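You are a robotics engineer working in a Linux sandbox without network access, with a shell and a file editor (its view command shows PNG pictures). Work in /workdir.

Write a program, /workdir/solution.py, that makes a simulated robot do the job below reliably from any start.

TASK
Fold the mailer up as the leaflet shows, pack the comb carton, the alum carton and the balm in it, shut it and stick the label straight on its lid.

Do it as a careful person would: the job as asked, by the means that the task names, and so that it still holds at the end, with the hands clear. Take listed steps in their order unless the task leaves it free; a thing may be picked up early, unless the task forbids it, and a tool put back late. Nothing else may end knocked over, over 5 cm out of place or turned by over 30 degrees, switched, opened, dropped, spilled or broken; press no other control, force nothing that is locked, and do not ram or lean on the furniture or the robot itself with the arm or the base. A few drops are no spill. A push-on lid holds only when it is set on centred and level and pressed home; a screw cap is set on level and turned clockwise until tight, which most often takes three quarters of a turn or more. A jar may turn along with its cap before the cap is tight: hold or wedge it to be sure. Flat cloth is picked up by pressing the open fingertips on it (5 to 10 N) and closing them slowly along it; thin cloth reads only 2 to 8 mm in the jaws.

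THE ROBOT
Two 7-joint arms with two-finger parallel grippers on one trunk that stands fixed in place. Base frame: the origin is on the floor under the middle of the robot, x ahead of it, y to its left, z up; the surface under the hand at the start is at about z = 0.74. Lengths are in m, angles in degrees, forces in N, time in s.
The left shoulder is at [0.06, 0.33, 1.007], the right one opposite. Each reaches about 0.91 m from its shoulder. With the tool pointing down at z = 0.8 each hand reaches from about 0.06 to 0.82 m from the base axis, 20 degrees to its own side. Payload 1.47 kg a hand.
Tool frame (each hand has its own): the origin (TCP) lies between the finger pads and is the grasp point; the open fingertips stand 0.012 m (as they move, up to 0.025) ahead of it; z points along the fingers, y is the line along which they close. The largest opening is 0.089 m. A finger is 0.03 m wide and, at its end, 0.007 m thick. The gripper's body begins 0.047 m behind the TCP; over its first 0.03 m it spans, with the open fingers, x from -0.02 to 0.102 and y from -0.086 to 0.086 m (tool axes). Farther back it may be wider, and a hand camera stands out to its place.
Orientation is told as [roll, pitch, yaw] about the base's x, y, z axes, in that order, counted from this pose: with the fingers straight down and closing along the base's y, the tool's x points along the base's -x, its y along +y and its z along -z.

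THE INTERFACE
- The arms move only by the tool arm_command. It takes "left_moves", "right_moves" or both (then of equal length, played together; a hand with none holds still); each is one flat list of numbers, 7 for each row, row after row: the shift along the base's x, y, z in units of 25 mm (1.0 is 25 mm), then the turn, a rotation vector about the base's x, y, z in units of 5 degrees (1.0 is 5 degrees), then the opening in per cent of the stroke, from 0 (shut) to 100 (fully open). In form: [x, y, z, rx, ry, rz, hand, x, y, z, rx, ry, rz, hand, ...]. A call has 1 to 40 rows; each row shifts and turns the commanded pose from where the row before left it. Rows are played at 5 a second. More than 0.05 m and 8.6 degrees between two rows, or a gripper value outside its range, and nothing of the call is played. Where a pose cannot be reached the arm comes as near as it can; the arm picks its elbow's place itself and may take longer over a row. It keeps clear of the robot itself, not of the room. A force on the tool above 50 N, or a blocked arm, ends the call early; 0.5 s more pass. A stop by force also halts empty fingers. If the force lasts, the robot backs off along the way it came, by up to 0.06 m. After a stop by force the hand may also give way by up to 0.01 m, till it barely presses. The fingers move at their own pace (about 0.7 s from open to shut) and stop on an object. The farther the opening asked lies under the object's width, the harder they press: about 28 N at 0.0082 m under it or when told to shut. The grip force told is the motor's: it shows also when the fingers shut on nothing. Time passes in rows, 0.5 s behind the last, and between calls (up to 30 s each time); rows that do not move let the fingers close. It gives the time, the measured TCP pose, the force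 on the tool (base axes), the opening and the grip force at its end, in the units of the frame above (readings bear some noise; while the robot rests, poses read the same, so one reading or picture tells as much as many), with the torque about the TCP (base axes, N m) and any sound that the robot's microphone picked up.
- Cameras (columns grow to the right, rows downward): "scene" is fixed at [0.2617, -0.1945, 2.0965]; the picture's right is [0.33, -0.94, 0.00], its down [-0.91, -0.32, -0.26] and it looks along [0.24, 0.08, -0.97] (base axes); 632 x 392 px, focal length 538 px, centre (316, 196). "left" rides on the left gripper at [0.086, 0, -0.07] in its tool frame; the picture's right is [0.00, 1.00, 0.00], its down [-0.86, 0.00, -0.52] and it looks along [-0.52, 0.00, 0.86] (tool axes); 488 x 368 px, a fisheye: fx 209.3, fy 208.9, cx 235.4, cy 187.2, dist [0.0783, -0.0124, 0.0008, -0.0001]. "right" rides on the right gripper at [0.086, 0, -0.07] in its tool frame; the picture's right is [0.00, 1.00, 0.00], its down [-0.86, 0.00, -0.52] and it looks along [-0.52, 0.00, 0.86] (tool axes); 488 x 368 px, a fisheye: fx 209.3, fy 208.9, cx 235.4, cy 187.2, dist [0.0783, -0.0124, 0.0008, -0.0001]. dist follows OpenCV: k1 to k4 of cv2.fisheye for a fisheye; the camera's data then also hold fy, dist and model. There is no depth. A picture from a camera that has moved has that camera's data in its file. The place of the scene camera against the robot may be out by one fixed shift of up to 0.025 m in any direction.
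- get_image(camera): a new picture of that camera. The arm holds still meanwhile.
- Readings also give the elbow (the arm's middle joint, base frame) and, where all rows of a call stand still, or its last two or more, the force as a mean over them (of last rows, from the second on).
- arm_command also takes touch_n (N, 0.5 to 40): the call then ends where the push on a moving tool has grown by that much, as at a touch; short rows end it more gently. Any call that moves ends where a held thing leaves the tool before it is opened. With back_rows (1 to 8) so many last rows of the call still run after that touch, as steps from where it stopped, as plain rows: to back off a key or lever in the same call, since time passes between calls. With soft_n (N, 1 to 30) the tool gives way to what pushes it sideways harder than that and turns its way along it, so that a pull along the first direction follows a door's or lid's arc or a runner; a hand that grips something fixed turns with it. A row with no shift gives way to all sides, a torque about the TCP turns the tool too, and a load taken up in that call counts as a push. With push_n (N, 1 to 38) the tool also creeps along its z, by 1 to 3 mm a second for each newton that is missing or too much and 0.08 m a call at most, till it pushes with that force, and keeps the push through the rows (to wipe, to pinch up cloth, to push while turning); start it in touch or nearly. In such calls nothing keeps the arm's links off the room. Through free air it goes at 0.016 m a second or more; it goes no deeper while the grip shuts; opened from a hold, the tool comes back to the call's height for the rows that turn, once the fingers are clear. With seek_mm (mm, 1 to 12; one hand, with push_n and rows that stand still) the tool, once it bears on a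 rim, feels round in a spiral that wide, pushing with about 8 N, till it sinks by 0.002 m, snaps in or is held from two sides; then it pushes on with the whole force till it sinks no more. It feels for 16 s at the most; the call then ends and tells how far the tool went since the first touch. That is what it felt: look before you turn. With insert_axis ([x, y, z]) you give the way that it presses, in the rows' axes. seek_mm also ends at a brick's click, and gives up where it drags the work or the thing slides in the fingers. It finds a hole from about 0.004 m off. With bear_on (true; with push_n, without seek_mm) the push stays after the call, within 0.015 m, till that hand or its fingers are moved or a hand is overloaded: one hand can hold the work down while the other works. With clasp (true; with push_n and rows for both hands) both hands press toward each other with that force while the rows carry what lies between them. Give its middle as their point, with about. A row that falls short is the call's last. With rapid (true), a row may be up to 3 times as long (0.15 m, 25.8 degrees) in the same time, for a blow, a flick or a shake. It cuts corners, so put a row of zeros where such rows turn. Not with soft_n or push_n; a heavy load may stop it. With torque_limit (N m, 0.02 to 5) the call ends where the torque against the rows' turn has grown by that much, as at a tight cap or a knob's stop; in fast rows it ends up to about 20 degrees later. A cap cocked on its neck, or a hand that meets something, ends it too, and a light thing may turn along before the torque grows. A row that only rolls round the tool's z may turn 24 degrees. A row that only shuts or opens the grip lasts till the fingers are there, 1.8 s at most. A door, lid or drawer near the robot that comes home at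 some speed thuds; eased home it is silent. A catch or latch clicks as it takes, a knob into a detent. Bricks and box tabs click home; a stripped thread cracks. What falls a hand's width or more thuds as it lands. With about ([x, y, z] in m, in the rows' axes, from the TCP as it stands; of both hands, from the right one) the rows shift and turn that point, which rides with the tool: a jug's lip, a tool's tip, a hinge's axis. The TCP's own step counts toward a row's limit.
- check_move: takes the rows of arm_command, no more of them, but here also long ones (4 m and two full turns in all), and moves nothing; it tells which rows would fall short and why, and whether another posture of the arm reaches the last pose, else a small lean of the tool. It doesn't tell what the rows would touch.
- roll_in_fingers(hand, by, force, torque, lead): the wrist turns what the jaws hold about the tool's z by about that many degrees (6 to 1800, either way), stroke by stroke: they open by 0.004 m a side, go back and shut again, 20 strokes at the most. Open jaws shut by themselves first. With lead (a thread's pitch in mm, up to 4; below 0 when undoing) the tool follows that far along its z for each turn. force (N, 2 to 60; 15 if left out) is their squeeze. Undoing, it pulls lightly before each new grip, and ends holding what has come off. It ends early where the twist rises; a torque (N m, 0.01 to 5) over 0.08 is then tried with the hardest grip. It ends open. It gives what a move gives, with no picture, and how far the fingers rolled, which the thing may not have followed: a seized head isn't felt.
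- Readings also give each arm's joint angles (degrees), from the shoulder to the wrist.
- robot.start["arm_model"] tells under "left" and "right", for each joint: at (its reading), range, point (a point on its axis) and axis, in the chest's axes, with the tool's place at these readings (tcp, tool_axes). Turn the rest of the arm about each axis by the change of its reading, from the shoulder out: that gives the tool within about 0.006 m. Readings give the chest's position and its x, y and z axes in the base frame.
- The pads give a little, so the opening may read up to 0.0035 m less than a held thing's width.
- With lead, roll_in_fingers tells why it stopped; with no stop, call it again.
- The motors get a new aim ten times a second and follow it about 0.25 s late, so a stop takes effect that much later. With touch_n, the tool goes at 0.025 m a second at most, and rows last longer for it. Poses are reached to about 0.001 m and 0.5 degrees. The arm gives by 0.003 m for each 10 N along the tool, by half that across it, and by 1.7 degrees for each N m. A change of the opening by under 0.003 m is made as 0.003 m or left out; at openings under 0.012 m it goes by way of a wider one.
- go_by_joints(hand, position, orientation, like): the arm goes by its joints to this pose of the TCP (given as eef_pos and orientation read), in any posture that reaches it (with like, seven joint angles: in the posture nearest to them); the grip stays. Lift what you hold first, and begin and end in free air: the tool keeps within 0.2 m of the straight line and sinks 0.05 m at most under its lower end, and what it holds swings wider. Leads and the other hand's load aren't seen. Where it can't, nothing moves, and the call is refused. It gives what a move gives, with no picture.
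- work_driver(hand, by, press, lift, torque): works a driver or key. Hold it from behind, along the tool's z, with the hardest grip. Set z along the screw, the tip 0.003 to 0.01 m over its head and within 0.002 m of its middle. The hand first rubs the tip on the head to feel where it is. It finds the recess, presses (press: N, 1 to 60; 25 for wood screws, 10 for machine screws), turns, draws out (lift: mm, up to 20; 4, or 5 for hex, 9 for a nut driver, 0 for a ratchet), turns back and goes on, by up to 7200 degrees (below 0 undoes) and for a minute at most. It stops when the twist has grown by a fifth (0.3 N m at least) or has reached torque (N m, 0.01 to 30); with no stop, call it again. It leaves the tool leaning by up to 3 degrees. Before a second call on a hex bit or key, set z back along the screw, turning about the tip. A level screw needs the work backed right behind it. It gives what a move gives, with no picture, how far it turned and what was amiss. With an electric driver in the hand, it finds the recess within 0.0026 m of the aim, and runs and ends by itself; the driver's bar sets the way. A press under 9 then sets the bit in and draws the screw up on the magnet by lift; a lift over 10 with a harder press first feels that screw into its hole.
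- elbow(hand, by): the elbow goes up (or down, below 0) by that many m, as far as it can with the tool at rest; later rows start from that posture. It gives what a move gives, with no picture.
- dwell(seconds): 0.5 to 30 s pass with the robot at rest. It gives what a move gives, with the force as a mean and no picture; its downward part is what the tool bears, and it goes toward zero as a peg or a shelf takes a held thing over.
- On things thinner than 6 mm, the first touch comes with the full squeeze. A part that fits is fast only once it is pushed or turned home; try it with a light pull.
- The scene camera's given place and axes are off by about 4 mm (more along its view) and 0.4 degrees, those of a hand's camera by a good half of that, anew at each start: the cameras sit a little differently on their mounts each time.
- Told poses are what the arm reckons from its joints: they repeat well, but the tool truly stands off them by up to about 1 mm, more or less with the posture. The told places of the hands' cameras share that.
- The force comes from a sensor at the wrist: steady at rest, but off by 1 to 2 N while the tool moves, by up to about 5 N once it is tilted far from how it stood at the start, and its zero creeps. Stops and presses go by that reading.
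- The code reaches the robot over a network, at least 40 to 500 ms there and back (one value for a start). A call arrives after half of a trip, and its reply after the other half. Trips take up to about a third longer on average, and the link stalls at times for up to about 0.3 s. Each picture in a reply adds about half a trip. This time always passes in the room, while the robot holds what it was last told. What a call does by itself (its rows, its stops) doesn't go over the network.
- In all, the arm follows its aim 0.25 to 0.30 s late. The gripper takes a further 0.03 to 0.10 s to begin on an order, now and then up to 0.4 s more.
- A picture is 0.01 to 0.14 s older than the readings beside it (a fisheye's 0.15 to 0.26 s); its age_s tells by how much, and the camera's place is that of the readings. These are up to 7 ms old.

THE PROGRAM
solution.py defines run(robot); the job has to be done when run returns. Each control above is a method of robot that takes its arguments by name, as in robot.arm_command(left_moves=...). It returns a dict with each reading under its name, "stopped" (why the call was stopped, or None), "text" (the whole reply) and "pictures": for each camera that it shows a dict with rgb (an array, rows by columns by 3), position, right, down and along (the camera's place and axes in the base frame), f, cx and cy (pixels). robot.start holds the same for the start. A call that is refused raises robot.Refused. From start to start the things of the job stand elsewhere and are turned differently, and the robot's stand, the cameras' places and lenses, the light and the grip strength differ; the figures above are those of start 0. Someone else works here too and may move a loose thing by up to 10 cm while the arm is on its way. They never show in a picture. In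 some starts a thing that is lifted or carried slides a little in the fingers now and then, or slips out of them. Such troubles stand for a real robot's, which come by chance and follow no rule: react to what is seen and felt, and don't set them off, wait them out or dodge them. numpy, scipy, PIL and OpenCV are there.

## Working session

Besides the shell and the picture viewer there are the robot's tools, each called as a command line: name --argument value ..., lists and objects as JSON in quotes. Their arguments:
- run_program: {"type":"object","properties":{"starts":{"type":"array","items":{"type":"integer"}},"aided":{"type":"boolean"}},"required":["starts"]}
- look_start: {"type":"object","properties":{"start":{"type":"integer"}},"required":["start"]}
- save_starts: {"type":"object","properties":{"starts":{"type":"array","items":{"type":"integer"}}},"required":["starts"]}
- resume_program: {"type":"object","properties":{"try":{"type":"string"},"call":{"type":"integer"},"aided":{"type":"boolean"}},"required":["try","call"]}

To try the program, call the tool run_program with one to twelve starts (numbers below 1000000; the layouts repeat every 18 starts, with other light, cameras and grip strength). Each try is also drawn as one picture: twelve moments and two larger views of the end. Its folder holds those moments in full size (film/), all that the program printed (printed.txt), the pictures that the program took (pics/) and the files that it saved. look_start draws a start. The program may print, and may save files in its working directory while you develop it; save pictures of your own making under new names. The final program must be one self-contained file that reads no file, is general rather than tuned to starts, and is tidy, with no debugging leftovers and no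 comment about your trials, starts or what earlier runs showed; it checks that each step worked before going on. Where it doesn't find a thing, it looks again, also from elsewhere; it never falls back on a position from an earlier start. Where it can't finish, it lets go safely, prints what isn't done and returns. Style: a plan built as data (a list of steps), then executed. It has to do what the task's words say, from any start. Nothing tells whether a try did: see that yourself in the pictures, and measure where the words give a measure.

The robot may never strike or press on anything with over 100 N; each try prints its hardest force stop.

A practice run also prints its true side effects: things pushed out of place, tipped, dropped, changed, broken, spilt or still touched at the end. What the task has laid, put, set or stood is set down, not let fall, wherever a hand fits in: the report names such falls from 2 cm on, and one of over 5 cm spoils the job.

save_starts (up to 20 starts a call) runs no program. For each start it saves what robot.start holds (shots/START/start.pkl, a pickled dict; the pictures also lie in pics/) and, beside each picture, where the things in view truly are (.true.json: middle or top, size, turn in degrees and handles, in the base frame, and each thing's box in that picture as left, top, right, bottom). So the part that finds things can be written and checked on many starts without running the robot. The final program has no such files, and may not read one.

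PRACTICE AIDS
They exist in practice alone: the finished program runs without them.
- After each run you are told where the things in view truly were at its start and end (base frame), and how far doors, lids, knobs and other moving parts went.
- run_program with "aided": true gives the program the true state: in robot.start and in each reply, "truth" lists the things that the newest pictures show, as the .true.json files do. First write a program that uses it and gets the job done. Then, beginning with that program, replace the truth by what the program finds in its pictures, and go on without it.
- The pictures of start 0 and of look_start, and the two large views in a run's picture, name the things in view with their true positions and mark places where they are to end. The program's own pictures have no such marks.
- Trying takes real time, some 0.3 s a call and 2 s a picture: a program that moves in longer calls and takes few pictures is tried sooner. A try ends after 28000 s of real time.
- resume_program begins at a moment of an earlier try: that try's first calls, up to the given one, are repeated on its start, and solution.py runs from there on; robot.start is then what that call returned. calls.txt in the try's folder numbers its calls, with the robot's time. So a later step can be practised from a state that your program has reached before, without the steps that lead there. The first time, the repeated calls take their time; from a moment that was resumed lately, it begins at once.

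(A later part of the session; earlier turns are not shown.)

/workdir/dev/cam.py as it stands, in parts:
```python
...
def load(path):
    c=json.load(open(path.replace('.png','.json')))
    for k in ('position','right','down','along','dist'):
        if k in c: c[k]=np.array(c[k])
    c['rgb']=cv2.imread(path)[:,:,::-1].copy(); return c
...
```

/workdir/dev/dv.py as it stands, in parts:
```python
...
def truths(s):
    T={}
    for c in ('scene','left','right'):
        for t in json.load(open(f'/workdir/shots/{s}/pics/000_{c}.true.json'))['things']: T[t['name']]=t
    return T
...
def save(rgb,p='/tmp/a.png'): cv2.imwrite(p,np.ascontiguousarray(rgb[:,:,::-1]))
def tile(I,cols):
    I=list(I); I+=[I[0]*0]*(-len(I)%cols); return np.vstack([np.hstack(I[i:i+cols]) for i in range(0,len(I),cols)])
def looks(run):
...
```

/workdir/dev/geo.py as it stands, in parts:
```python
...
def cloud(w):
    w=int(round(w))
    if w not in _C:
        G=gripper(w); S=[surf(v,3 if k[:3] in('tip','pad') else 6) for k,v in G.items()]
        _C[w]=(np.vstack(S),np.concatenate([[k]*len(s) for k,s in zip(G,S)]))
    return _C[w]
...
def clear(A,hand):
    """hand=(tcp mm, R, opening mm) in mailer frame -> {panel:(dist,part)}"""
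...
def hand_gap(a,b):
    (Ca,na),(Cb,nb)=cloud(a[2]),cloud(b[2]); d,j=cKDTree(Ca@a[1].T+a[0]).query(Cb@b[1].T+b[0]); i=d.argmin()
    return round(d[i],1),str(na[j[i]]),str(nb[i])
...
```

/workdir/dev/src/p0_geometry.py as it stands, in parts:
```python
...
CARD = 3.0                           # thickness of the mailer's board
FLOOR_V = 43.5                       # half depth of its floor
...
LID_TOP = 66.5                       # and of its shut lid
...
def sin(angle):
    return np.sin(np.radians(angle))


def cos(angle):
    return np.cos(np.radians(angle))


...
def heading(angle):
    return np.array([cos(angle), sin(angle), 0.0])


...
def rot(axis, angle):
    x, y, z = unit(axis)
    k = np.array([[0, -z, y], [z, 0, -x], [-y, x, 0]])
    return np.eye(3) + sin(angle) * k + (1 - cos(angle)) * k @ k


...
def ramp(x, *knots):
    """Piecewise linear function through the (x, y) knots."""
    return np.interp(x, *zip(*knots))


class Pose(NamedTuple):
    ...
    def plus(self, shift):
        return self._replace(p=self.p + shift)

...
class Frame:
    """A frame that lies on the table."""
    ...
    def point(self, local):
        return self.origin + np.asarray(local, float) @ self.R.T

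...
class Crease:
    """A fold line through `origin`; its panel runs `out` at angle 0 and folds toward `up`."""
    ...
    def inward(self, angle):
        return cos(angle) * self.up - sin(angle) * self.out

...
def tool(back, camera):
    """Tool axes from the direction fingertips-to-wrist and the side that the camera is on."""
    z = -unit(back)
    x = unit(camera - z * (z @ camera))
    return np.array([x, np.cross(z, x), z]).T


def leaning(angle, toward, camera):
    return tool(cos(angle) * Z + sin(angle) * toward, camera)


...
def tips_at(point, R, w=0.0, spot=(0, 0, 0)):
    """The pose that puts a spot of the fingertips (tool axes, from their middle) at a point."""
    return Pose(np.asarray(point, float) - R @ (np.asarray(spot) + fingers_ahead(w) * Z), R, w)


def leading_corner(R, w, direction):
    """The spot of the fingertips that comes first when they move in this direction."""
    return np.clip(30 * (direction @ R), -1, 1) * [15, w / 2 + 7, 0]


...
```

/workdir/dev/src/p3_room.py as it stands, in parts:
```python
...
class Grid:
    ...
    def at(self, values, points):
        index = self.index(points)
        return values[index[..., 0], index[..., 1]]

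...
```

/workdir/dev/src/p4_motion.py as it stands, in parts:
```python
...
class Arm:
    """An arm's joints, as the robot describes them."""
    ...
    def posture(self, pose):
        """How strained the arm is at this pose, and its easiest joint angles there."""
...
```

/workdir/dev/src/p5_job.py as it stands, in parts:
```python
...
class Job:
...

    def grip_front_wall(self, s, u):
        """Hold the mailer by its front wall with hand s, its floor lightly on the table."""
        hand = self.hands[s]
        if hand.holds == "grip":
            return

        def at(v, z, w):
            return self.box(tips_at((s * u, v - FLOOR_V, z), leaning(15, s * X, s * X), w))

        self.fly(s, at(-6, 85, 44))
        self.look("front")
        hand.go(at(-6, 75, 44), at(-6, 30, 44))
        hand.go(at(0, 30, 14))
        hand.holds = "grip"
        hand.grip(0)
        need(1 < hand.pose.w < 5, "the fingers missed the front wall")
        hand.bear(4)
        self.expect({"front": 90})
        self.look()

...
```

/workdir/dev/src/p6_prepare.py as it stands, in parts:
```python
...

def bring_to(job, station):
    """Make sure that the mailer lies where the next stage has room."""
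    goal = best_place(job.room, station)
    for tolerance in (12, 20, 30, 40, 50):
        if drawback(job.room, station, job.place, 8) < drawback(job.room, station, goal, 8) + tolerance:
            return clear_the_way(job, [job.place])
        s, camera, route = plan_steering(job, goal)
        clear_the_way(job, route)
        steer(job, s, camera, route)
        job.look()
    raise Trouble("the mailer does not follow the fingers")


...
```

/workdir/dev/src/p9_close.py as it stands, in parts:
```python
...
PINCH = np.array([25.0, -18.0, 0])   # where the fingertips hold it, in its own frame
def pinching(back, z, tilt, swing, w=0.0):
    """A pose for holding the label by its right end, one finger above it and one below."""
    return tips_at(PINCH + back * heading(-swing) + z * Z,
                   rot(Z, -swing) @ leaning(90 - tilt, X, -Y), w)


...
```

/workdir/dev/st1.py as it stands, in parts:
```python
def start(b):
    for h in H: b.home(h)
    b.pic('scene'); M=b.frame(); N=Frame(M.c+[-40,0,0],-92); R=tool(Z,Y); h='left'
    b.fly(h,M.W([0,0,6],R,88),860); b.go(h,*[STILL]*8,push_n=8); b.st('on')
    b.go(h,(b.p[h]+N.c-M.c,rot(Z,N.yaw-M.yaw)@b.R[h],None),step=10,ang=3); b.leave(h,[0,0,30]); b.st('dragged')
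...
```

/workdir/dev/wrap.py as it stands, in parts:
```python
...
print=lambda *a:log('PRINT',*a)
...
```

```bash
cd /workdir/dev; sed -n 775,784p /workdir/runs/062_start18/calls.txt | cut -c1-200; sed -n 715,735p /workdir/runs/062_start33/calls.txt | cut -c1-100; cat > s/t.py <<'E'
from dv import *
S=pickle.load(open('/workdir/shots/0/start.pkl','rb')); A=Arm(S['arm_model']['right'],S['chest position']); print(A.limits)
def pin(back,z,tilt,swing,cam): return tips_at(PINCH+back*heading(-swing)+z*Z,rot(Z,-swing)@leaning(90-tilt,X,cam*Y),0)
for box in ((478,3,-94),(478,80,-94),(510,40,-94),(420,100,-96)):
  for sw in (0,15,30):
    o=[]
    for cam in (-1,1):
        B=Frame(*box); L=Frame(*B.point(19*X)[:2],B.yaw); p=L(pin(0,110,25,sw,cam)); s,q=A.posture(p); o+=[round(s,1),q.round().astype(int).tolist()]
    print(box,sw,round(np.linalg.norm(p.p-247*p.R[:,2]-A.shoulder)),*o)
for n in (0,15,14,3):
  t=truths(n)['label']; F=Frame(t['centre'][0]*1000,t['centre'][1]*1000,t['yaw'])
  for tilt,sw in ((20,0),(8,0),(20,15),(30,15),(20,30)):
    o=[]
    for cam in (-1,1):
        s,q=max((A.posture(F(pin(b,78,tilt,sw,cam))) for b in (0,35)),key=lambda r:r[0]); o+=[round(s,1),q.round().astype(int).tolist()]
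    print(n,tilt,sw,*o)
E
./py s/t.py
```

```text
775 1401.9 s arm_command
776 1404.1 s arm_command
777 1406.3 s arm_command
778 1407.7 s arm_command
779 1418.1 s arm_command
780 1419.9 s arm_command
781 1421.1 s arm_command
782 1429.2 s arm_command
783 1430.3 s arm_command
784 1431.8 s dwell
715 1116.3 s arm_command
716 1118.2 s arm_command
717 1120.2 s arm_command
718 1121.3 s arm_command
719 1130.8 s arm_command
720 1132.3 s arm_command
721 1133.2 s arm_command
722 1140.8 s arm_command
723 1141.7 s arm_command
724 1142.9 s dwell
725 1143.1 s get_image
726 1143.4 s get_image
727 1153.8 s arm_command
728 1154.8 s arm_command
729 1157.8 s go_by_joints
730 1158.7 s arm_command
731 1159.9 s dwell
732 1160.1 s get_image
733 1160.4 s get_image
734 1162.5 s arm_command
735 1165.3 s arm_command
[[-175. -116. -175.   -3. -175.  -95. -175.]
 [ 175.  118.  175.  181.  175.  178.  175.]]
(478, 3, -94) 0 385 1.1 [9, 12, 3, 138, 91, 60, 123] 1.0 [9, 12, 3, 138, 91, 60, -57]
(478, 3, -94) 15 325 1.3 [14, 6, 4, 147, 112, 51, 118] 1.2 [14, 6, 4, 147, 112, 51, -62]
(478, 3, -94) 30 277 1.4 [15, 28, -1, 154, -41, -67, -91] 1.4 [15, 28, -1, 154, -41, -67, 89]
(478, 80, -94) 0 401 1.2 [21, 16, 4, 133, 100, 54, 124] 1.1 [21, 16, 3, 133, 100, 54, -56]
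(478, 80, -94) 15 347 1.4 [27, 11, 4, 140, 124, 44, 117] 1.3 [27, 11, 4, 140, 124, 44, -63]
(478, 80, -94) 30 310 1.4 [30, 30, -1, 149, -27, -64, -89] 1.4 [29, 30, 0, 149, -27, -63, 91]
(510, 40, -94) 0 422 1.1 [14, 18, 3, 130, 93, 57, 126] 1.0 [14, 18, 3, 130, 93, 57, -54]
(510, 40, -94) 15 364 1.3 [19, 12, 4, 138, 114, 48, 120] 1.2 [19, 12, 4, 138, 114, 48, -60]
(510, 40, -94) 30 319 1.4 [20, 31, -1, 146, -38, -62, -87] 1.4 [19, 31, 0, 146, -38, -62, 93]
(420, 100, -96) 0 346 1.3 [28, 9, 4, 143, 112, 50, 119] 1.2 [28, 9, 4, 143, 112, 50, -61]
(420, 100, -96) 15 299 1.4 [29, 29, -1, 150, -41, -65, -89] 1.4 [29, 29, -1, 150, -41, -65, 91]
(420, 100, -96) 30 274 1.4 [44, 28, -1, 156, -10, -68, -90] 1.4 [43, 28, 0, 156, -10, -68, 89]
0 20 0 79.1 [-35, 83, 33, 23, 14, 118, 140] 79.1 [-35, 85, 39, 22, 9, 118, -39]
0 8 0 98.9 [-39, 89, 46, 23, 12, 120, 147] 99.0 [-38, 88, 42, 24, 16, 120, -34]
0 20 15 38.9 [-39, 86, 39, 23, 16, 115, 148] 38.9 [-39, 87, 40, 22, 14, 115, -31]
0 30 15 23.4 [-36, 83, 33, 22, 14, 113, 146] 23.4 [-36, 82, 32, 23, 15, 113, -34]
0 20 30 1.1 [-35, 76, 3, 38, 52, 111, 142] 0.9 [-35, 76, 3, 38, 51, 111, -38]
15 20 0 45.2 [-32, 84, 30, 23, 13, 127, 136] 45.2 [-33, 85, 38, 23, 7, 126, -43]
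15 8 0 66.3 [-35, 89, 36, 23, 16, 130, 142] 66.3 [-36, 89, 42, 23, 11, 129, -37]
15 20 15 8.2 [-37, 87, 37, 23, 14, 123, 144] 8.2 [-37, 87, 37, 23, 14, 123, -35]
15 30 15 1.0 [-29, 69, 1, 43, 36, 115, 130] 0.8 [-29, 69, 2, 43, 36, 115, -50]
15 20 30 1.0 [-34, 61, 1, 65, 47, 107, 130] 0.8 [-35, 61, 2, 65, 46, 107, -50]
14 20 0 9.2 [-37, 87, 39, 23, 14, 121, 147] 9.2 [-36, 87, 38, 23, 15, 121, -33]
14 8 0 25.9 [-40, 93, 50, 22, 13, 123, 151] 25.9 [-40, 93, 51, 23, 11, 123, -28]
14 20 15 1.0 [-33, 61, 1, 65, 49, 105, 131] 0.8 [-34, 61, 2, 65, 49, 105, -48]
14 30 15 0.9 [-31, 53, 1, 74, 44, 96, 131] 0.7 [-31, 53, 2, 74, 44, 96, -49]
14 20 30 0.9 [-33, 45, 2, 94, 60, 88, 127] 0.7 [-33, 45, 2, 94, 59, 88, -53]
3 20 0 25.4 [46, 31, -81, 171, 90, 103, 95] 25.3 [46, 31, -81, 171, 90, 103, -85]
3 8 0 1.9 [-37, 15, -11, 171, 80, 84, 84] 1.9 [-37, 15, -11, 171, 80, 84, -96]
3 20 15 54.8 [24, 65, -68, 171, 90, 138, 76] 61.0 [-32, 18, -14, 171, 90, 82, -96]
3 30 15 76.2 [40, 64, -85, 171, 89, 131, 94] 76.2 [41, 68, -84, 171, 90, 136, -86]
3 20 30 19.9 [29, -64, -165, 171, -165, -16, -88] 80.4 [-8, 75, -39, 171, 90, 141, -133]
```

```bash
cd /workdir/dev; cat > s/t2.py <<'E'
from dv import *
I=[]
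for r,ns in (('062_start26',(664,683)),('062_start27',(727,746))):
  L=list(looks(r))
  print([l['n'] for l,V in L][-9:])
  for l,V in L:
    if any(abs(l['n']-n)<=2 for n in ns): I+=[v.rgb.clip(0,255).astype(np.uint8) for v in V]
save(tile(I,4))
E
./py s/t2.py
```

```text
[620, 629, 634, 651, 659, 664, 683, 700, 735]
[679, 688, 693, 710, 719, 724, 746, 763, 799]
```

View /tmp/a.png

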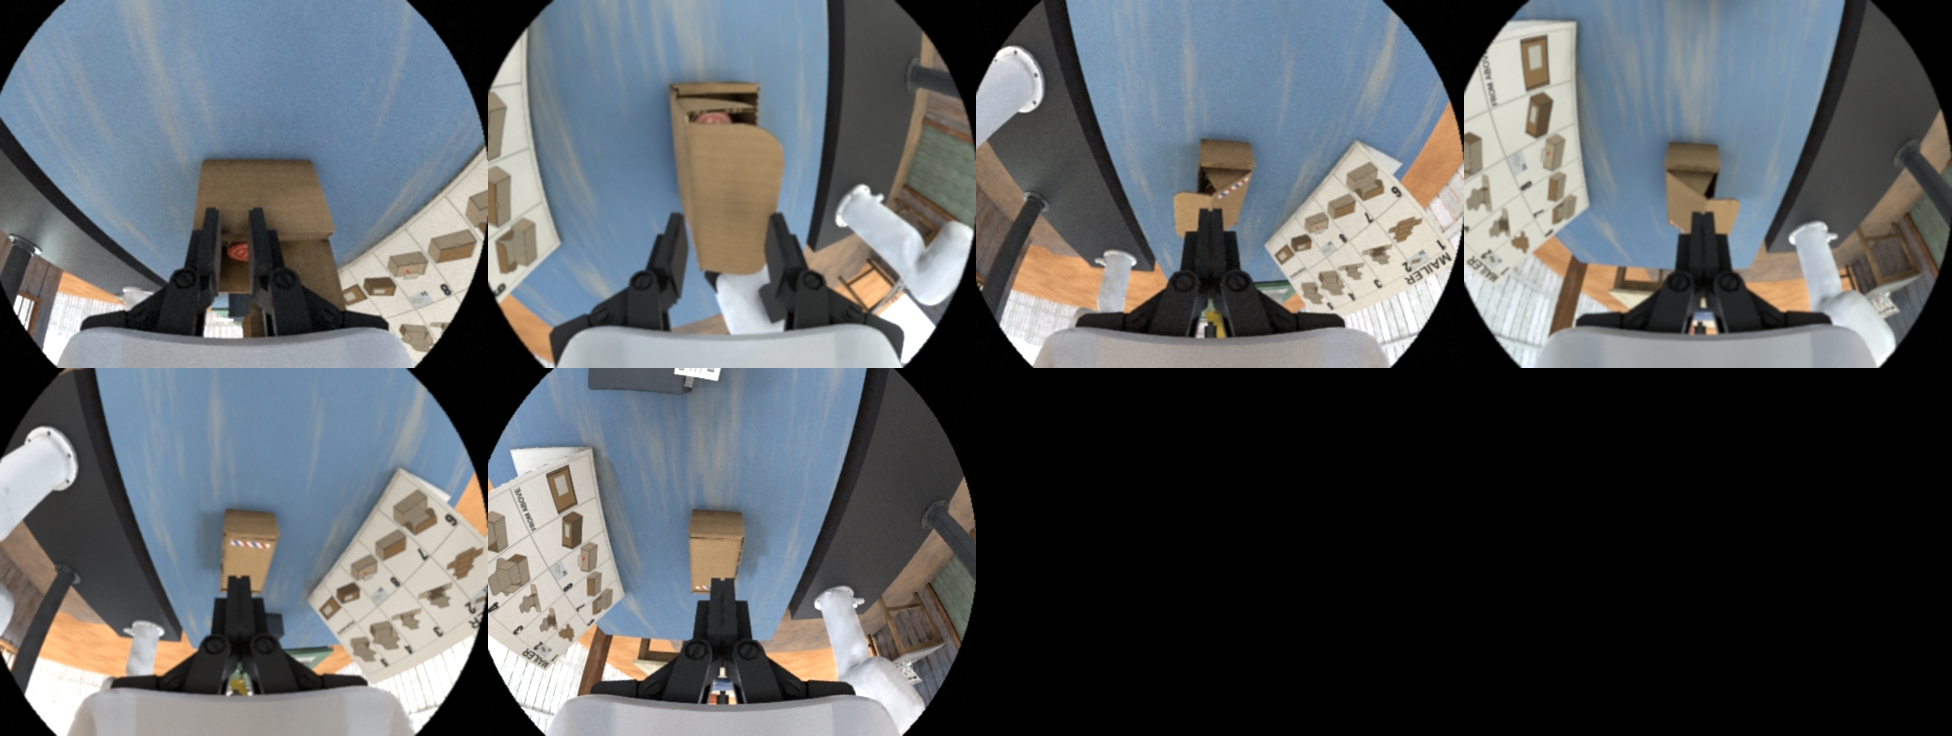

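```bash
cd /workdir/dev; for s in 33 27; do sed -n '/<21 shut/,$p' /workdir/runs/062_start$s/log.txt | grep -v "^     " | cut -c1-150; done; python - <<'E'
import pickle
P=pickle.load(open('/workdir/runs/062_start33/dev.pkl','rb'))
for l in P['looks'][-4:]: print(l['n'],l['T'].get('label'),l['T'].get('mailer',{}).get('yaw'),l['T'].get('mailer',{}).get('centre'))
E
```

```text
  708 <21 shut_lid @661 [484,2,-97] err [1.2,-0.5,-0.4]
  found label [1,-2,0]
  712 label grasp 20 30  [484,2,-97] err [1.2,-0.5,-0.4] l=92/91 tf=88/88
  NEED 721 a hand fell short of its pose < fly:789 go:727 move:659 play:677
PRINT Trying to lay the label on the lid: a hand fell short of its pose.
  NEED 722 a hand fell short of its pose < shift:730 go:727 move:659 play:677
  736 look 190/0 [485,1,-98] err [1.7,-1.4,-0.6]
  736 held [-3.6,-1.7,0.0] 1.1  [485,1,-98] err [1.7,-1.4,-0.6]
  746 <22 lay_label @708 [485,1,-98] err [3.7,1.6,-3.6]
  774 stuck [22.2,2.9,0.0] -5.8  [482,-3,-93] err [1.0,-1.1,0.6]
  774 <23 press_label @746 [482,-3,-93] err [1.0,-1.1,0.6]
END 774 t 1215 max err [8.4,3.1,6.8]
wall 18:04 18:48 cpu 128
  746 <21 shut_lid @698 [417,112,-95] err [0.3,1.1,0.5] l=92/86
  found label [1,1,1]
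  750 label grasp 20 0  [417,112,-95] err [0.3,1.1,0.5] l=92/86
  763 look 168/0 [419,111,-95] err [1.8,0.5,0.2] l=92/84
  763 held [-0.3,-1.8,0.0] 1.8  [419,111,-95] err [1.8,0.5,0.2] l=92/84
  773 <22 lay_label @746 [419,111,-95] err [1.8,0.5,0.2] l=92/84
  799 look 187/0 [419,112,-95] err [0.5,0.8,0.3] l=92/86
  799 stuck [20.8,3.4,0.0] -0.5  [419,112,-95] err [0.5,0.8,0.3] l=92/86
  799 <23 press_label @773 [419,112,-95] err [0.5,0.8,0.3] l=92/86
END 799 t 1290 max err [7.2,2.5,5.7]
wall 18:03 18:49 cpu 113
708 {'name': 'label', 'centre': [0.572, -0.361, 0.815], 'size': [0.076, 0.044, 0.0], 'yaw': -52.0, 'tilt': 0, 'foot_top_z': [0.815, 0.816]} -97.0 [0.483, 0.002, 0.741]
728 {'name': 'label', 'centre': [0.463, -0.177, 0.959], 'size': [0.076, 0.044, 0.0], 'yaw': 90.0, 'tilt': 90, 'foot_top_z': [0.917, 1.002]} -97.0 [0.483, 0.002, 0.741]
736 {'name': 'label', 'centre': [0.479, -0.019, 0.85], 'size': [0.076, 0.044, 0.0], 'yaw': -94.0, 'tilt': 29, 'foot_top_z': [0.829, 0.871]} -97.0 [0.483, 0.002, 0.741]
774 {'name': 'label', 'centre': [0.482, -0.025, 0.807], 'size': [0.076, 0.044, 0.0], 'yaw': -100.0, 'tilt': 2, 'foot_top_z': [0.805, 0.808]} -94.0 [0.481, -0.002, 0.741]
```

```bash
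cd /workdir/dev; sed -n 1,60p geo.py | cut -c1-220; cat > s/t.py <<'E'
from dv import *
import geo
for sw in (0,15,30,45):
  o=[]
  for tilt,z,w in ((25,11.5,0),(25,13.5,6),(30,11.5,0),(30,13.5,6),(35,11.5,0)):
    p=pinching(-0.5,LID_TOP+z,tilt,sw,w).plus(19*X); C=geo.cloud(w)[0]@p.R.T+p.p
    k=(abs(C[:,0])<90)&(abs(C[:,1])<48)&(np.linalg.norm(C[:,:2]-[44,-18],axis=1)>25); i=C[k][:,2].argmin(); o.append(C[k][i].round().astype(int).tolist())
  print(sw,*o)
E
./py s/t.py
```

```text
"""offline geometry: gripper, mailer, arm"""
import numpy as np, cv2, pickle
from scipy.spatial import cKDTree, ConvexHull
from scipy.spatial.transform import Rotation as Rot
def unit(v): v=np.array(v,float); return v/np.linalg.norm(v)
def rot(ax,deg): return Rot.from_rotvec(unit(ax)*np.radians(deg)).as_matrix()
def tipz_mm(w):
    c=(w/2+26-35)/55; return 59.1+55*np.sqrt(1-c*c)+61-150
def box(x,y,z): return np.array([[a,b,c] for a in x for b in y for c in z],float)
def prism(yz,hx): return np.array([[s*hx,y,z] for y,z in yz for s in (-1,1)],float)
def cyl(r,z0,z1): return np.array([[r*np.cos(a),r*np.sin(a),z] for a in np.arange(12)*np.pi/6 for z in (z0,z1)])
def gripper(w):
    h=w/2; zt=tipz_mm(w); q=np.arccos((h-9)/55)-np.arctan2(42.039,35.465)
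    e=np.array([35,-91])+54*np.array([np.cos(q+0.436),np.sin(q+0.436)])
    P={}
    for s,n in ((1,'+'),(-1,'-')):
        m=np.array([1,s,1])
        P['tip'+n]=box((-15,15),(h,h+7),(zt-11,zt))*m
        P['pad'+n]=box((-15,15),(h,h+13),(zt-42,zt-11))*m
        P['link'+n]=prism([(h+1,zt-42),(h+13,zt-42),(h+31,zt-58),(e[0]+2,e[1]+2),(e[0],e[1]-8),(35,-91),(14,-76)],12)*m
    P['body']=np.vstack([box((-21,21),(-51,51),(-47,)),box((-28,28),(-52,52),(-85,)),box((-36,36),(-44,44),(-148,))])
    P['cam']=box((-15,15),(-15,15),(-26,0))@rot([0,1,0],-31).T+[86,0,-70]
    P['stalk']=np.vstack([box((33,35),(-6,6),(-128,-116)),box((88,90),(-6,6),(-92,-80))])
    P['bbox']=box((-57,-30),(-13,13),(-120,-80))
    P['flange']=cyl(40,-150,-290)
    return P
def surf(V,step=4):
    H=ConvexHull(V,qhull_options='QJ'); out=[]
    for a,b,c in V[H.simplices]:
        n=int(max(np.linalg.norm(b-a),np.linalg.norm(c-a),np.linalg.norm(c-b))/step)+1
        i,j=np.meshgrid(np.arange(n+1),np.arange(n+1)); k=i+j<=n
        out.append(a+np.outer(i[k]/n,b-a)+np.outer(j[k]/n,c-a))
    P=np.vstack(out); _,ix=np.unique(np.round(P/step*1.5),axis=0,return_index=True)
    return np.vstack([V,P[ix]])
_C={}
def cloud(w):
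    w=int(round(w))
    if w not in _C:
        G=gripper(w); S=[surf(v,3 if k[:3] in('tip','pad') else 6) for k,v in G.items()]
        _C[w]=(np.vstack(S),np.concatenate([[k]*len(s) for k,s in zip(G,S)]))
    return _C[w]
def mir(p): return [(-u,v) for u,v in p]
EAR=[(80,47),(116,47),(118.5,50),(118.5,92),(95,107),(80,107)]
WING=[(72.2,112),(90,115),(103,122),(116,133),(128,148),(128,167),(72.2,187)]
PANELS={'floor':(None,None,None,[(-83.2,-43.5),(83.2,-43.5),(83.2,43.5),(-83.2,43.5)]),
 'fw':('floor',(0,-43.5),(-1,0),[(-80,-43.5),(80,-43.5),(80,-110),(-80,-110)]),
 'bw':('floor',(0,43.5),(1,0),[(-80,43.5),(80,43.5),(80,108.6),(-80,108.6)]),
 'l':('bw',(0,108.6),(1,0),[(-73,108.6),(73,108.6),(73,193),(-73,193)]),
 'tf':('l',(0,192.1),(1,0),[(-68,192.1),(68,192.1),(68,236),(62,248),(50,253),(-50,253),(-62,248),(-68,236)])}
for s,n in ((1,'r'),(-1,'l')):
    f=lambda p,t=1:[(s*u,t*v) for u,v in p]
    PANELS[n+'fe']=('fw',(s*80,0),(0,-s),f(EAR,-1)); PANELS[n+'be']=('bw',(s*80,0),(0,-s),f(EAR))
    PANELS[n+'lw']=('l',(s*72.2,0),(0,-s),f(WING))
    PANELS[n+'ow']=('floor',(s*83.2,0),(0,-s),f([(83.2,-45),(148.2,-45),(148.2,45),(83.2,45)]))
    PANELS[n+'wt']=(n+'ow',(s*148.2,0),(0,-s),f([(148.2,-41.5),(155.2,-41.5),(155.2,41.5),(148.2,41.5)]))
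    PANELS[n+'iw']=(n+'wt',(s*155.2,0),(0,-s),f([(155.2,-41.5),(218.5,-38.3),(218.5,38.3),(155.2,41.5)]))
def frames(A):
    F={}
    for n,(par,o,ax,poly) in PANELS.items():
        if par is None: F[n]=(np.eye(3),np.zeros(3)); continue
0 [66, -3, 74] [65, -3, 72] [64, -3, 75] [65, -3, 74] [64, -3, 77]
15 [69, -9, 74] [68, -9, 72] [67, -9, 75] [68, -9, 74] [67, -9, 77]
30 [71, -16, 74] [70, -15, 72] [69, -15, 75] [69, -15, 74] [69, -15, 77]
45 [70, -23, 74] [69, -22, 72] [69, -22, 75] [69, -22, 74] [69, -22, 77]
```

```bash
cd /workdir/dev; grep -H "<5 start\|<4 bring\|<6 fold\|stations" /workdir/runs/06[02]*/log.txt | sed 's#/workdir/runs/##; s#/log.txt##; s/mounts.*stations//' | cut -c1-100 | awk '{k=$1; $1=""; a[k]=a[k] " |" $0} END{for(k in a) print k, a[k]}' | sed 's/err [^ ]*//g; s/_front_wall//g; s/bring_to//g; s/@[0-9]*//g' | sort | cut -c1-200;  for s in 19 24; do grep -A3 "NEED.*fell" /workdir/runs/062_start$s/log.txt | cut -c1-200 | head -4; done; cat > s/t.py <<'E'
from dv import *
S=pickle.load(open('/workdir/shots/0/start.pkl','rb')); A=Arm(S['arm_model']['right'],S['chest position'])
print([p.round() for p,a in A.joints])
crease=Crease((32,-FLOOR_V,1.5),-Y)
def shoving(angle,l0=52,side=0.2):
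    lean = ramp(angle, (30, l0), (45, l0-2), (90, 22), (140, 8)); R = tool((side, -sin(lean), cos(lean)), X)
    return tips_at(crease.at(angle, 57.5), R, 0, leading_corner(R, 0, crease.inward(angle)))
for box in ((490,-20,-82),(462,0,-82),(480,50,-82),(480,0,-90),(455,45,-90)):
  for z in (0,160):
    p=Frame(*box)(shoving(30).plus((0,-30,10+z))); s,q=A.posture(p); w=p.p-247*p.R[:,2]; print(box,z,p.p.round(),w.round(),round(np.linalg.norm(w-A.shoulder)),round(s,1),q.round())
E
./py s/t.py
```

```text
060_start0:  | [450,0] [535,0] [465,0]
060_start11:  | [440,30] [470,10] [450,50]
060_start15:  | [440,0] [490,0] [465,0]
060_start2:  | [440,0] [435,55] [395,90] | 355 <4   [432,52,-91]  | 390 <5 start  [445,55,-84]  | 418 <6 fold  [449,56,-82] 
060_start3:  | [305,50] [450,45] [405,75]
060_start9:  | [310,30] [450,75] [405,100]
062_start18:  | [450,0] [540,0] [465,0] | 244 <4   [541,0,-90]  | 282 <5 start  [556,-1,-81]  | 311 <6 fold  [560,-1,-79] 
062_start19:  | [320,0] [450,0] [420,5] | 195 <4   [451,1,-90]  | 233 <5 start  [466,4,-82]  | 318 <6 fold  [462,5,-82] 
062_start21:  | [315,70] [455,45] [405,75] | 227 <4   [456,45,-90]  bw=21/55 l=60/10 | 353 <5 start  [586,70,-88]  llw=-43/0 rlw=-43/0
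062_start22:  | [440,0] [480,0] [465,10] | 224 <4   [478,1,-91]  | 262 <5 start  [494,1,-82]  | 345 <6 fold  [491,4,-82] 
062_start23:  | [405,100] [505,65] [495,110] | 196 <4   [505,65,-90]  | 233 <5 start  [523,68,-82]  | 262 <6 fold  [523,70,-80] 
062_start24:  | [315,0] [450,0] [410,-5] | 141 <4   [450,1,-90]  | 178 <5 start  [466,2,-82]  fw=42/85 | 268 <6 fold  [462,4,-81] 
062_start26:  | [300,70] [440,35] [405,80] | 167 <4   [441,37,-90]  | 204 <5 start  [456,37,-83]  | 232 <6 fold  [459,39,-81] 
062_start27:  | [305,30] [445,75] [400,105] | 202 <4   [446,76,-90]  | 240 <5 start  [459,75,-84]  | 267 <6 fold  [463,78,-81] 
062_start29:  | [435,30] [480,25] [465,60] | 250 <4   [481,28,-90]  | 365 <5 start  [502,31,-89] 
062_start30:  | [370,50] [480,50] [465,75] | 208 <4   [390,50,-89] 
062_start33:  | [440,0] [490,0] [465,0] | 165 <4   [490,-1,-90]  | 202 <5 start  [505,0,-82]  | 230 <6 fold  [507,3,-79] 
062_start34:  | [390,95] [495,80] [465,120] | 204 <4   [494,80,-90]  bw=27/86 l=59/15 | 317 <5 start  [511,81,-89] 
  NEED 250 a hand fell short of its pose < fly:790 go:727 move:659 play:677
     l [444,152,764] [0,-12,-82] F [-4,-1,22] w 67.5 q [18,12,5,143,27,20,96]
     r [326,-65,938] [-52,-7,107] F [2,-1,-1] w 0.0 q [7,-47,40,174,-44,-8,174]
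     ["right hand out of reach, approached as far as the arm can: row 2 (row 2: the arm would meet the robot's body; short by 0.007 m and 0.0 degrees)"]
  NEED 229 a hand fell short of its pose < fly:790 go:727 move:659 play:677
     l [440,151,764] [0,-12,-82] F [-4,0,22] w 68.8 q [19,12,5,144,27,19,98]
     r [325,-64,935] [-53,-7,108] F [0,-2,2] w 0.0 q [6,-47,41,175,-43,-10,172]
     ["right hand out of reach, approached as far as the arm can: row 2 (row 2: the arm would meet the robot's body; short by 0.01 m and 0.0 degrees)"]
[array([  60., -330., 1007.]), array([  60., -330., 1007.]), array([ 211., -496., 1195.]), array([ 250., -461., 1195.]), array([ 537., -260., 1226.]), array([ 537., -260., 1226.]), array([ 591., -206., 1129.])]
(490, -20, -82) 0 [353. -89. 787.] [ 171. -163.  936.] 213 1.5 [ 59.  33.   1. 168.  32. -70. 112.]
(490, -20, -82) 160 [353. -89. 947.] [ 171. -163. 1096.] 219 1.4 [ 64. -17.   9. 166.  79. -37.  61.]
(462, 0, -82) 0 [325. -69. 787.] [ 143. -143.  936.] 216 1.5 [ 70.  33.   2. 167.  41. -68. 114.]
(462, 0, -82) 160 [325. -69. 947.] [ 143. -143. 1096.] 223 1.4 [  57.  -39.  -10.  168.  -93.   25. -157.]
(480, 50, -82) 0 [343. -19. 787.] [161. -93. 936.] 267 1.4 [ 71.  32.   2. 157.  46. -60. 107.]
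(480, 50, -82) 160 [343. -19. 947.] [ 161.  -93. 1096.] 272 1.4 [  60.  -25.   -8.  157.  -95.   26. -148.]
(480, 0, -90) 0 [335. -49. 787.] [144. -97. 936.] 257 1.4 [  65.    5.   -6.  157. -122.   41. -100.]
(480, 0, -90) 160 [335. -49. 947.] [ 144.  -97. 1096.] 263 1.3 [  63.  -31.   -7.  162.  -86.   36. -150.]
(455, 45, -90) 0 [310.  -4. 787.] [119. -52. 936.] 293 1.3 [  73.    8.   -5.  152. -111.   43. -104.]
(455, 45, -90) 160 [310.  -4. 947.] [ 119.  -52. 1096.] 297 1.2 [  72.  -24.   -6.  156.  -81.   42. -146.]
```

```bash
cd /workdir/dev; sed -n 60,100p geo.py | cut -c1-240
```

```text
        if par is None: F[n]=(np.eye(3),np.zeros(3)); continue
        R=rot([*ax,0],A.get(n,0)); o=np.array([*o,1.5]); Rp,tp=F[par]
        F[n]=(Rp@R,Rp@(o-R@o)+tp)
    return F
def slabs(A):
    return {n:np.array([[u,v,z] for u,v in PANELS[n][3] for z in (0,3)])@R.T+t for n,(R,t) in frames(A).items()}
_EQ={n:ConvexHull(np.array(p[3],float)).equations for n,p in PANELS.items()}
def clear(A,hand):
    """hand=(tcp mm, R, opening mm) in mailer frame -> {panel:(dist,part)}"""
    p,R,w=hand; C,names=cloud(w); W=C@R.T+p; out={}
    i=W[:,2].argmin(); out['table']=(round(W[i,2],1),str(names[i]))
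    for n,(Rn,t) in frames(A).items():
        L=(W-t)@Rn; d2=(L[:,:2]@_EQ[n][:,:2].T+_EQ[n][:,2]).max(1); dz=np.abs(L[:,2]-1.5)-1.5
        d=np.where((d2>0)|(dz>0),np.hypot(np.maximum(d2,0),np.maximum(dz,0)),np.maximum(d2,dz)); i=d.argmin()
        out[n]=(round(d[i],1),str(names[i]))
    return out
def hand_gap(a,b):
    (Ca,na),(Cb,nb)=cloud(a[2]),cloud(b[2]); d,j=cKDTree(Ca@a[1].T+a[0]).query(Cb@b[1].T+b[0]); i=d.argmin()
    return round(d[i],1),str(na[j[i]]),str(nb[i])
def render(A,hands,view=(-60,30),size=420,span=440,centre=(0,20,70)):
    az,el=np.radians(view); f=-np.array([np.cos(el)*np.cos(az),np.cos(el)*np.sin(az),np.sin(el)]); r=unit(np.cross(f,[0,0,1])); d=np.cross(f,r)
    im=np.full((size,size,3),235,np.uint8); zb=np.full((size,size),1e9); S=[(V,(110,160,200)) for V in slabs(A).values()]
    for k,(p,R,w) in enumerate(hands):
        for n,V in gripper(w).items():
            S.append((V@R.T+p,((90,90,90) if n not in('body','flange') else ((230,190,170),(170,230,190))[k])))
    yy,xx=np.mgrid[:size,:size]
    for V,col in S:
        Hh=ConvexHull(V,qhull_options='QJ'); Q=(V-centre)@np.array([r,d,f]).T; Q[:,:2]=Q[:,:2]*size/span+size/2
        for s,e in zip(Hh.simplices,Hh.equations):
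            if e[:3]@f>-0.02: continue
            T=Q[s]; x0,y0=np.clip(np.floor(T[:,:2].min(0)).astype(int),0,size); x1,y1=np.clip(np.ceil(T[:,:2].max(0)).astype(int)+1,0,size)
            Mx=np.c_[T[:,:2],np.ones(3)]
            if abs(np.linalg.det(Mx))<1e-3 or x1<=x0 or y1<=y0: continue
            B=np.stack([xx[y0:y1,x0:x1],yy[y0:y1,x0:x1],np.ones((y1-y0,x1-x0))],-1)@np.linalg.inv(Mx)
            z=B@T[:,2]; m=(B.min(-1)>-1e-6)&(z<zb[y0:y1,x0:x1]); zb[y0:y1,x0:x1][m]=z[m]
            im[y0:y1,x0:x1][m]=np.array(col)*(0.7+0.3*(e[:3]@unit([0.3,-0.5,0.8])))
    ed=(np.abs(cv2.Laplacian(np.minimum(zb,2000),cv2.CV_64F))>4); im[ed]=im[ed]//2
    return im
class Arm:
    def __init__(s,h):
        m=pickle.load(open('/workdir/shots/0/start.pkl','rb'))['arm_model'][h]
```

```bash
cd /workdir/dev; cat > s/t.py <<'E'
from dv import *
import geo
S=pickle.load(open('/workdir/shots/0/start.pkl','rb')); A=Arm(S['arm_model']['right'],S['chest position'])
crease = Crease((45, FLOOR_V, CARD / 2), Y)
def behind_lid(angle):
    R=rot(X,-ramp(angle,(38,0),(60,38),(100,0)))@leaning(38,X,Y)
    spot = crease.at(angle, ramp(angle, (60, 168), (76, 85)), ramp(angle, (0, 30), (40, 26), (58, 1.5)))
    return tips_at(spot, R, 0, (-15, ramp(angle, (90, -7), (105, 7)), 0))
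for a in (14,30,40,45,50,55,60,64,68,72,76,85,95,105,120,143):
    p=behind_lid(a); c=geo.clear({'bw':a},p); C=geo.cloud(0)[0]@p.R.T+p.p; k=C[:,2]<200
    s,q=A.posture(Frame(440,0,-90)(p)); s2,q2=A.posture(Frame(310,50,-90)(p))
    print(a,{k:v for k,v in c.items() if v[0]<8},'vmax',C[k,1].max().round(),'at z',C[k][C[k,1].argmax(),2].round(),round(s,1),q.round().astype(int),round(s2,1))
E
./py s/t.py | sed 's/np.float64//g'
```

```text
14 {'table': ((5.8), 'tip+'), 'tf': ((-1.4), 'pad-')} vmax 341.0 at z 105.0 0.6 [ 12  48   3  86  49  48 -21] 0.8
30 {'tf': ((-1.3), 'pad-')} vmax 330.0 at z 153.0 0.5 [ 12  41   3  90  48  50 -18] 0.7
40 {'tf': ((-0.8), 'pad-')} vmax 321.0 at z 172.0 0.5 [ 12  38   3  90  46  55 -14] 0.6
45 {'tf': ((-1.0), 'pad-')} vmax 319.0 at z 169.0 0.5 [11 40  2 85 43 65 -5] 0.5
50 {'tf': ((-0.2), 'pad-')} vmax 312.0 at z 162.0 0.5 [10 42  2 79 42 75  2] 0.5
55 {'tf': ((0.8), 'pad-')} vmax 300.0 at z 153.0 0.5 [ 9 45  2 74 42 84  8] 0.5
60 {'tf': ((-1.2), 'tip+')} vmax 285.0 at z 139.0 0.6 [ 9 48  2 69 43 93 14] 0.5
64 {'l': ((-1.2), 'tip+'), 'tf': ((0.2), 'tip+'), 'rlw': ((2.9), 'pad+')} vmax 266.0 at z 137.0 0.5 [10 41  1 81 43 85  8] 0.5
68 {'l': ((-1.3), 'tip+'), 'tf': ((3.2), 'pad-'), 'rlw': ((0.4), 'pad+')} vmax 248.0 at z 132.0 0.5 [11 36  2 91 43 78  3] 0.5
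72 {'l': ((-1.3), 'tip+'), 'tf': ((5.0), 'body'), 'rlw': ((0.4), 'pad+')} vmax 232.0 at z 126.0 0.5 [12 33  2 99 45 71 -1] 0.6
76 {'l': ((-1.3), 'tip+'), 'tf': ((5.2), 'body'), 'rlw': ((-1.5), 'body')} vmax 218.0 at z 118.0 0.5 [ 12  30   2 105  47  65  -6] 0.6
85 {'l': ((-1.4), 'tip+'), 'tf': ((5.8), 'body'), 'rlw': ((-1.4), 'body')} vmax 198.0 at z 143.0 0.5 [ 14  23   2 115  50  55 -13] 0.7
95 {'l': ((-1.0), 'tip+'), 'tf': ((6.4), 'body'), 'rlw': ((-1.1), 'body')} vmax 172.0 at z 169.0 0.6 [ 17  15   3 125  57  45 -22] 0.8
105 {'l': ((-0.0), 'tip+'), 'rlw': ((1.7), 'body')} vmax 150.0 at z 183.0 0.7 [ 20  11   4 131  62  39 -27] 0.9
120 {'l': ((-0.0), 'tip+')} vmax 130.0 at z 175.0 0.7 [ 21   9   4 134  65  37 -29] 1.0
143 {'l': ((-0.0), 'tip+')} vmax 104.0 at z 153.0 0.8 [ 23   9   5 139  71  35 -35] 1.1
```

```bash
cd /workdir/dev; cat > s/t.py <<'E'
from dv import *
import geo
crease = Crease((0, FLOOR_V, CARD / 2), Y)
def behind_lid(angle):
    R=rot(X,-ramp(angle,(36,0),(60,46),(108,0)))@leaning(38,X,Y)
    spot = crease.at(angle, ramp(angle, (60, 168), (76, 88)), ramp(angle, (0, 30), (40, 26), (58, 1.5)))
    return tips_at(spot+ramp(angle,(60,50),(76,22))*X, R, 0, (-15, ramp(angle, (95, -7), (115, 7)), 0))
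def holder(u,v,w): return tips_at((u,v,3),leaning(12,-X,-X),w,(15,0,0))
for a in (14,30,40,45,50,55,60,64,68,72,76,85,95,105,112,120,143):
    p=behind_lid(a); c=geo.clear({'bw':a},p); C=geo.cloud(0)[0]@p.R.T+p.p; k=C[:,2]<200
    h=holder(-25,-2,0) if a<=76 else holder(-178,0,64); d=geo.clear({'bw':a},h)
    print(a,{k:v for k,v in c.items() if v[0]<8},'vmax',C[k,1].max().round(),'z',C[k][C[k,1].argmax(),2].round(),'H',{k:v for k,v in d.items() if v[0]<20 and k in('l','tf','llw','lbe','bw')},geo.hand_gap(p,h)[0])
E
./py s/t.py | sed 's/np.float64//g'
```

```text
14 {'table': ((5.8), 'tip+'), 'tf': ((-1.2), 'pad-')} vmax 341.0 z 105.0 H {} 167.4
30 {'tf': ((-1.1), 'pad-')} vmax 330.0 z 153.0 H {} 162.2
40 {'tf': ((2.0), 'pad-')} vmax 327.0 z 163.0 H {} 150.0
45 {'tf': ((3.1), 'pad-')} vmax 324.0 z 156.0 H {} 137.8
50 {'tf': ((4.0), 'pad-')} vmax 315.0 z 146.0 H {} 124.2
55 {'tf': ((3.9), 'tip+')} vmax 301.0 z 133.0 H {} 110.9
60 {'tf': ((-1.4), 'tip+')} vmax 282.0 z 118.0 H {} 99.5
64 {'l': ((-1.4), 'tip+'), 'tf': ((0.2), 'tip+'), 'rlw': ((4.4), 'pad+')} vmax 265.0 z 116.0 H {} 78.4
68 {'l': ((-1.5), 'tip+'), 'tf': ((5.8), 'pad-'), 'rlw': ((3.7), 'pad+')} vmax 249.0 z 112.0 H {'bw': ((16.3), 'link+'), 'l': ((17.2), 'link+')} 59.8
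72 {'l': ((-1.5), 'tip+'), 'rlw': ((2.4), 'body')} vmax 235.0 z 106.0 H {'bw': ((12.1), 'link+'), 'l': ((12.8), 'link+')} 44.7
76 {'l': ((-1.5), 'tip+'), 'rlw': ((0.1), 'body')} vmax 222.0 z 100.0 H {'bw': ((7.8), 'link+'), 'l': ((8.4), 'link+')} 31.8
85 {'l': ((-1.5), 'tip+'), 'rlw': ((0.3), 'body')} vmax 205.0 z 125.0 H {} 157.8
95 {'l': ((-1.5), 'tip+'), 'rlw': ((0.4), 'body')} vmax 181.0 z 150.0 H {'llw': ((18.3), 'bbox')} 154.6
105 {'l': ((-1.3), 'tip+'), 'rlw': ((1.9), 'body')} vmax 154.0 z 175.0 H {'llw': ((0.4), 'bbox')} 147.2
112 {'l': ((-0.5), 'tip+'), 'tf': ((4.1), 'bbox'), 'rlw': ((4.9), 'body')} vmax 139.0 z 182.0 H {'llw': ((0.4), 'bbox')} 143.2
120 {'l': ((-0.0), 'tip+')} vmax 128.0 z 178.0 H {'llw': ((7.7), 'bbox')} 142.3
143 {'l': ((-0.0), 'tip+')} vmax 101.0 z 155.0 H {} 144.1
```

```bash
cd /workdir/dev; grep -A3 "NEED 161" /workdir/runs/062_start29/log.txt | cut -c1-260; cat > s/t.py <<'E'
from dv import *
I=[]
for l,V in looks('062_start29'):
    if l['n'] in (159,174): I+=[v.rgb.clip(0,255).astype(np.uint8) for v in V]; print(l['n'],{k:(t.get('now'),t['centre'],t.get('yaw')) for k,t in l['T'].items() if k in('mailer','mailer back wall','mailer lid','leaflet','mailer right lid wing','mailer tuck flap')})
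save(tile(I,4))
print([ (k,t) for k,t in truths(11).items() if 'leaf' in k])
E
./py s/t.py
```

```text
  NEED 161 stopped in row 4 (right hand): the force on the tool passed its limit at 50 N (the readings are from after the stop); the commanded pose is now the measured one < fly:790 go:727 move:659 play:676
     l [427,48,770] [1,-12,-92] F [-1,0,3] w 0.0 q [32,16,4,136,22,22,104]
     r [652,-102,790] [-38,0,178] F [1,0,-2] w 0.0 q [6,41,6,94,49,47,-23]
     ['stops so far: 1, the hardest at 50 N']
159 {'mailer': (None, [0.428, 0.032, 0.741], -92.0), 'mailer right lid wing': (5.0, [0.566, -0.068, 0.778], None), 'mailer back wall': (14.9, [0.503, 0.03, 0.75], None)}
174 {'mailer': (None, [0.43, 0.032, 0.754], -92.0)}
[]
```

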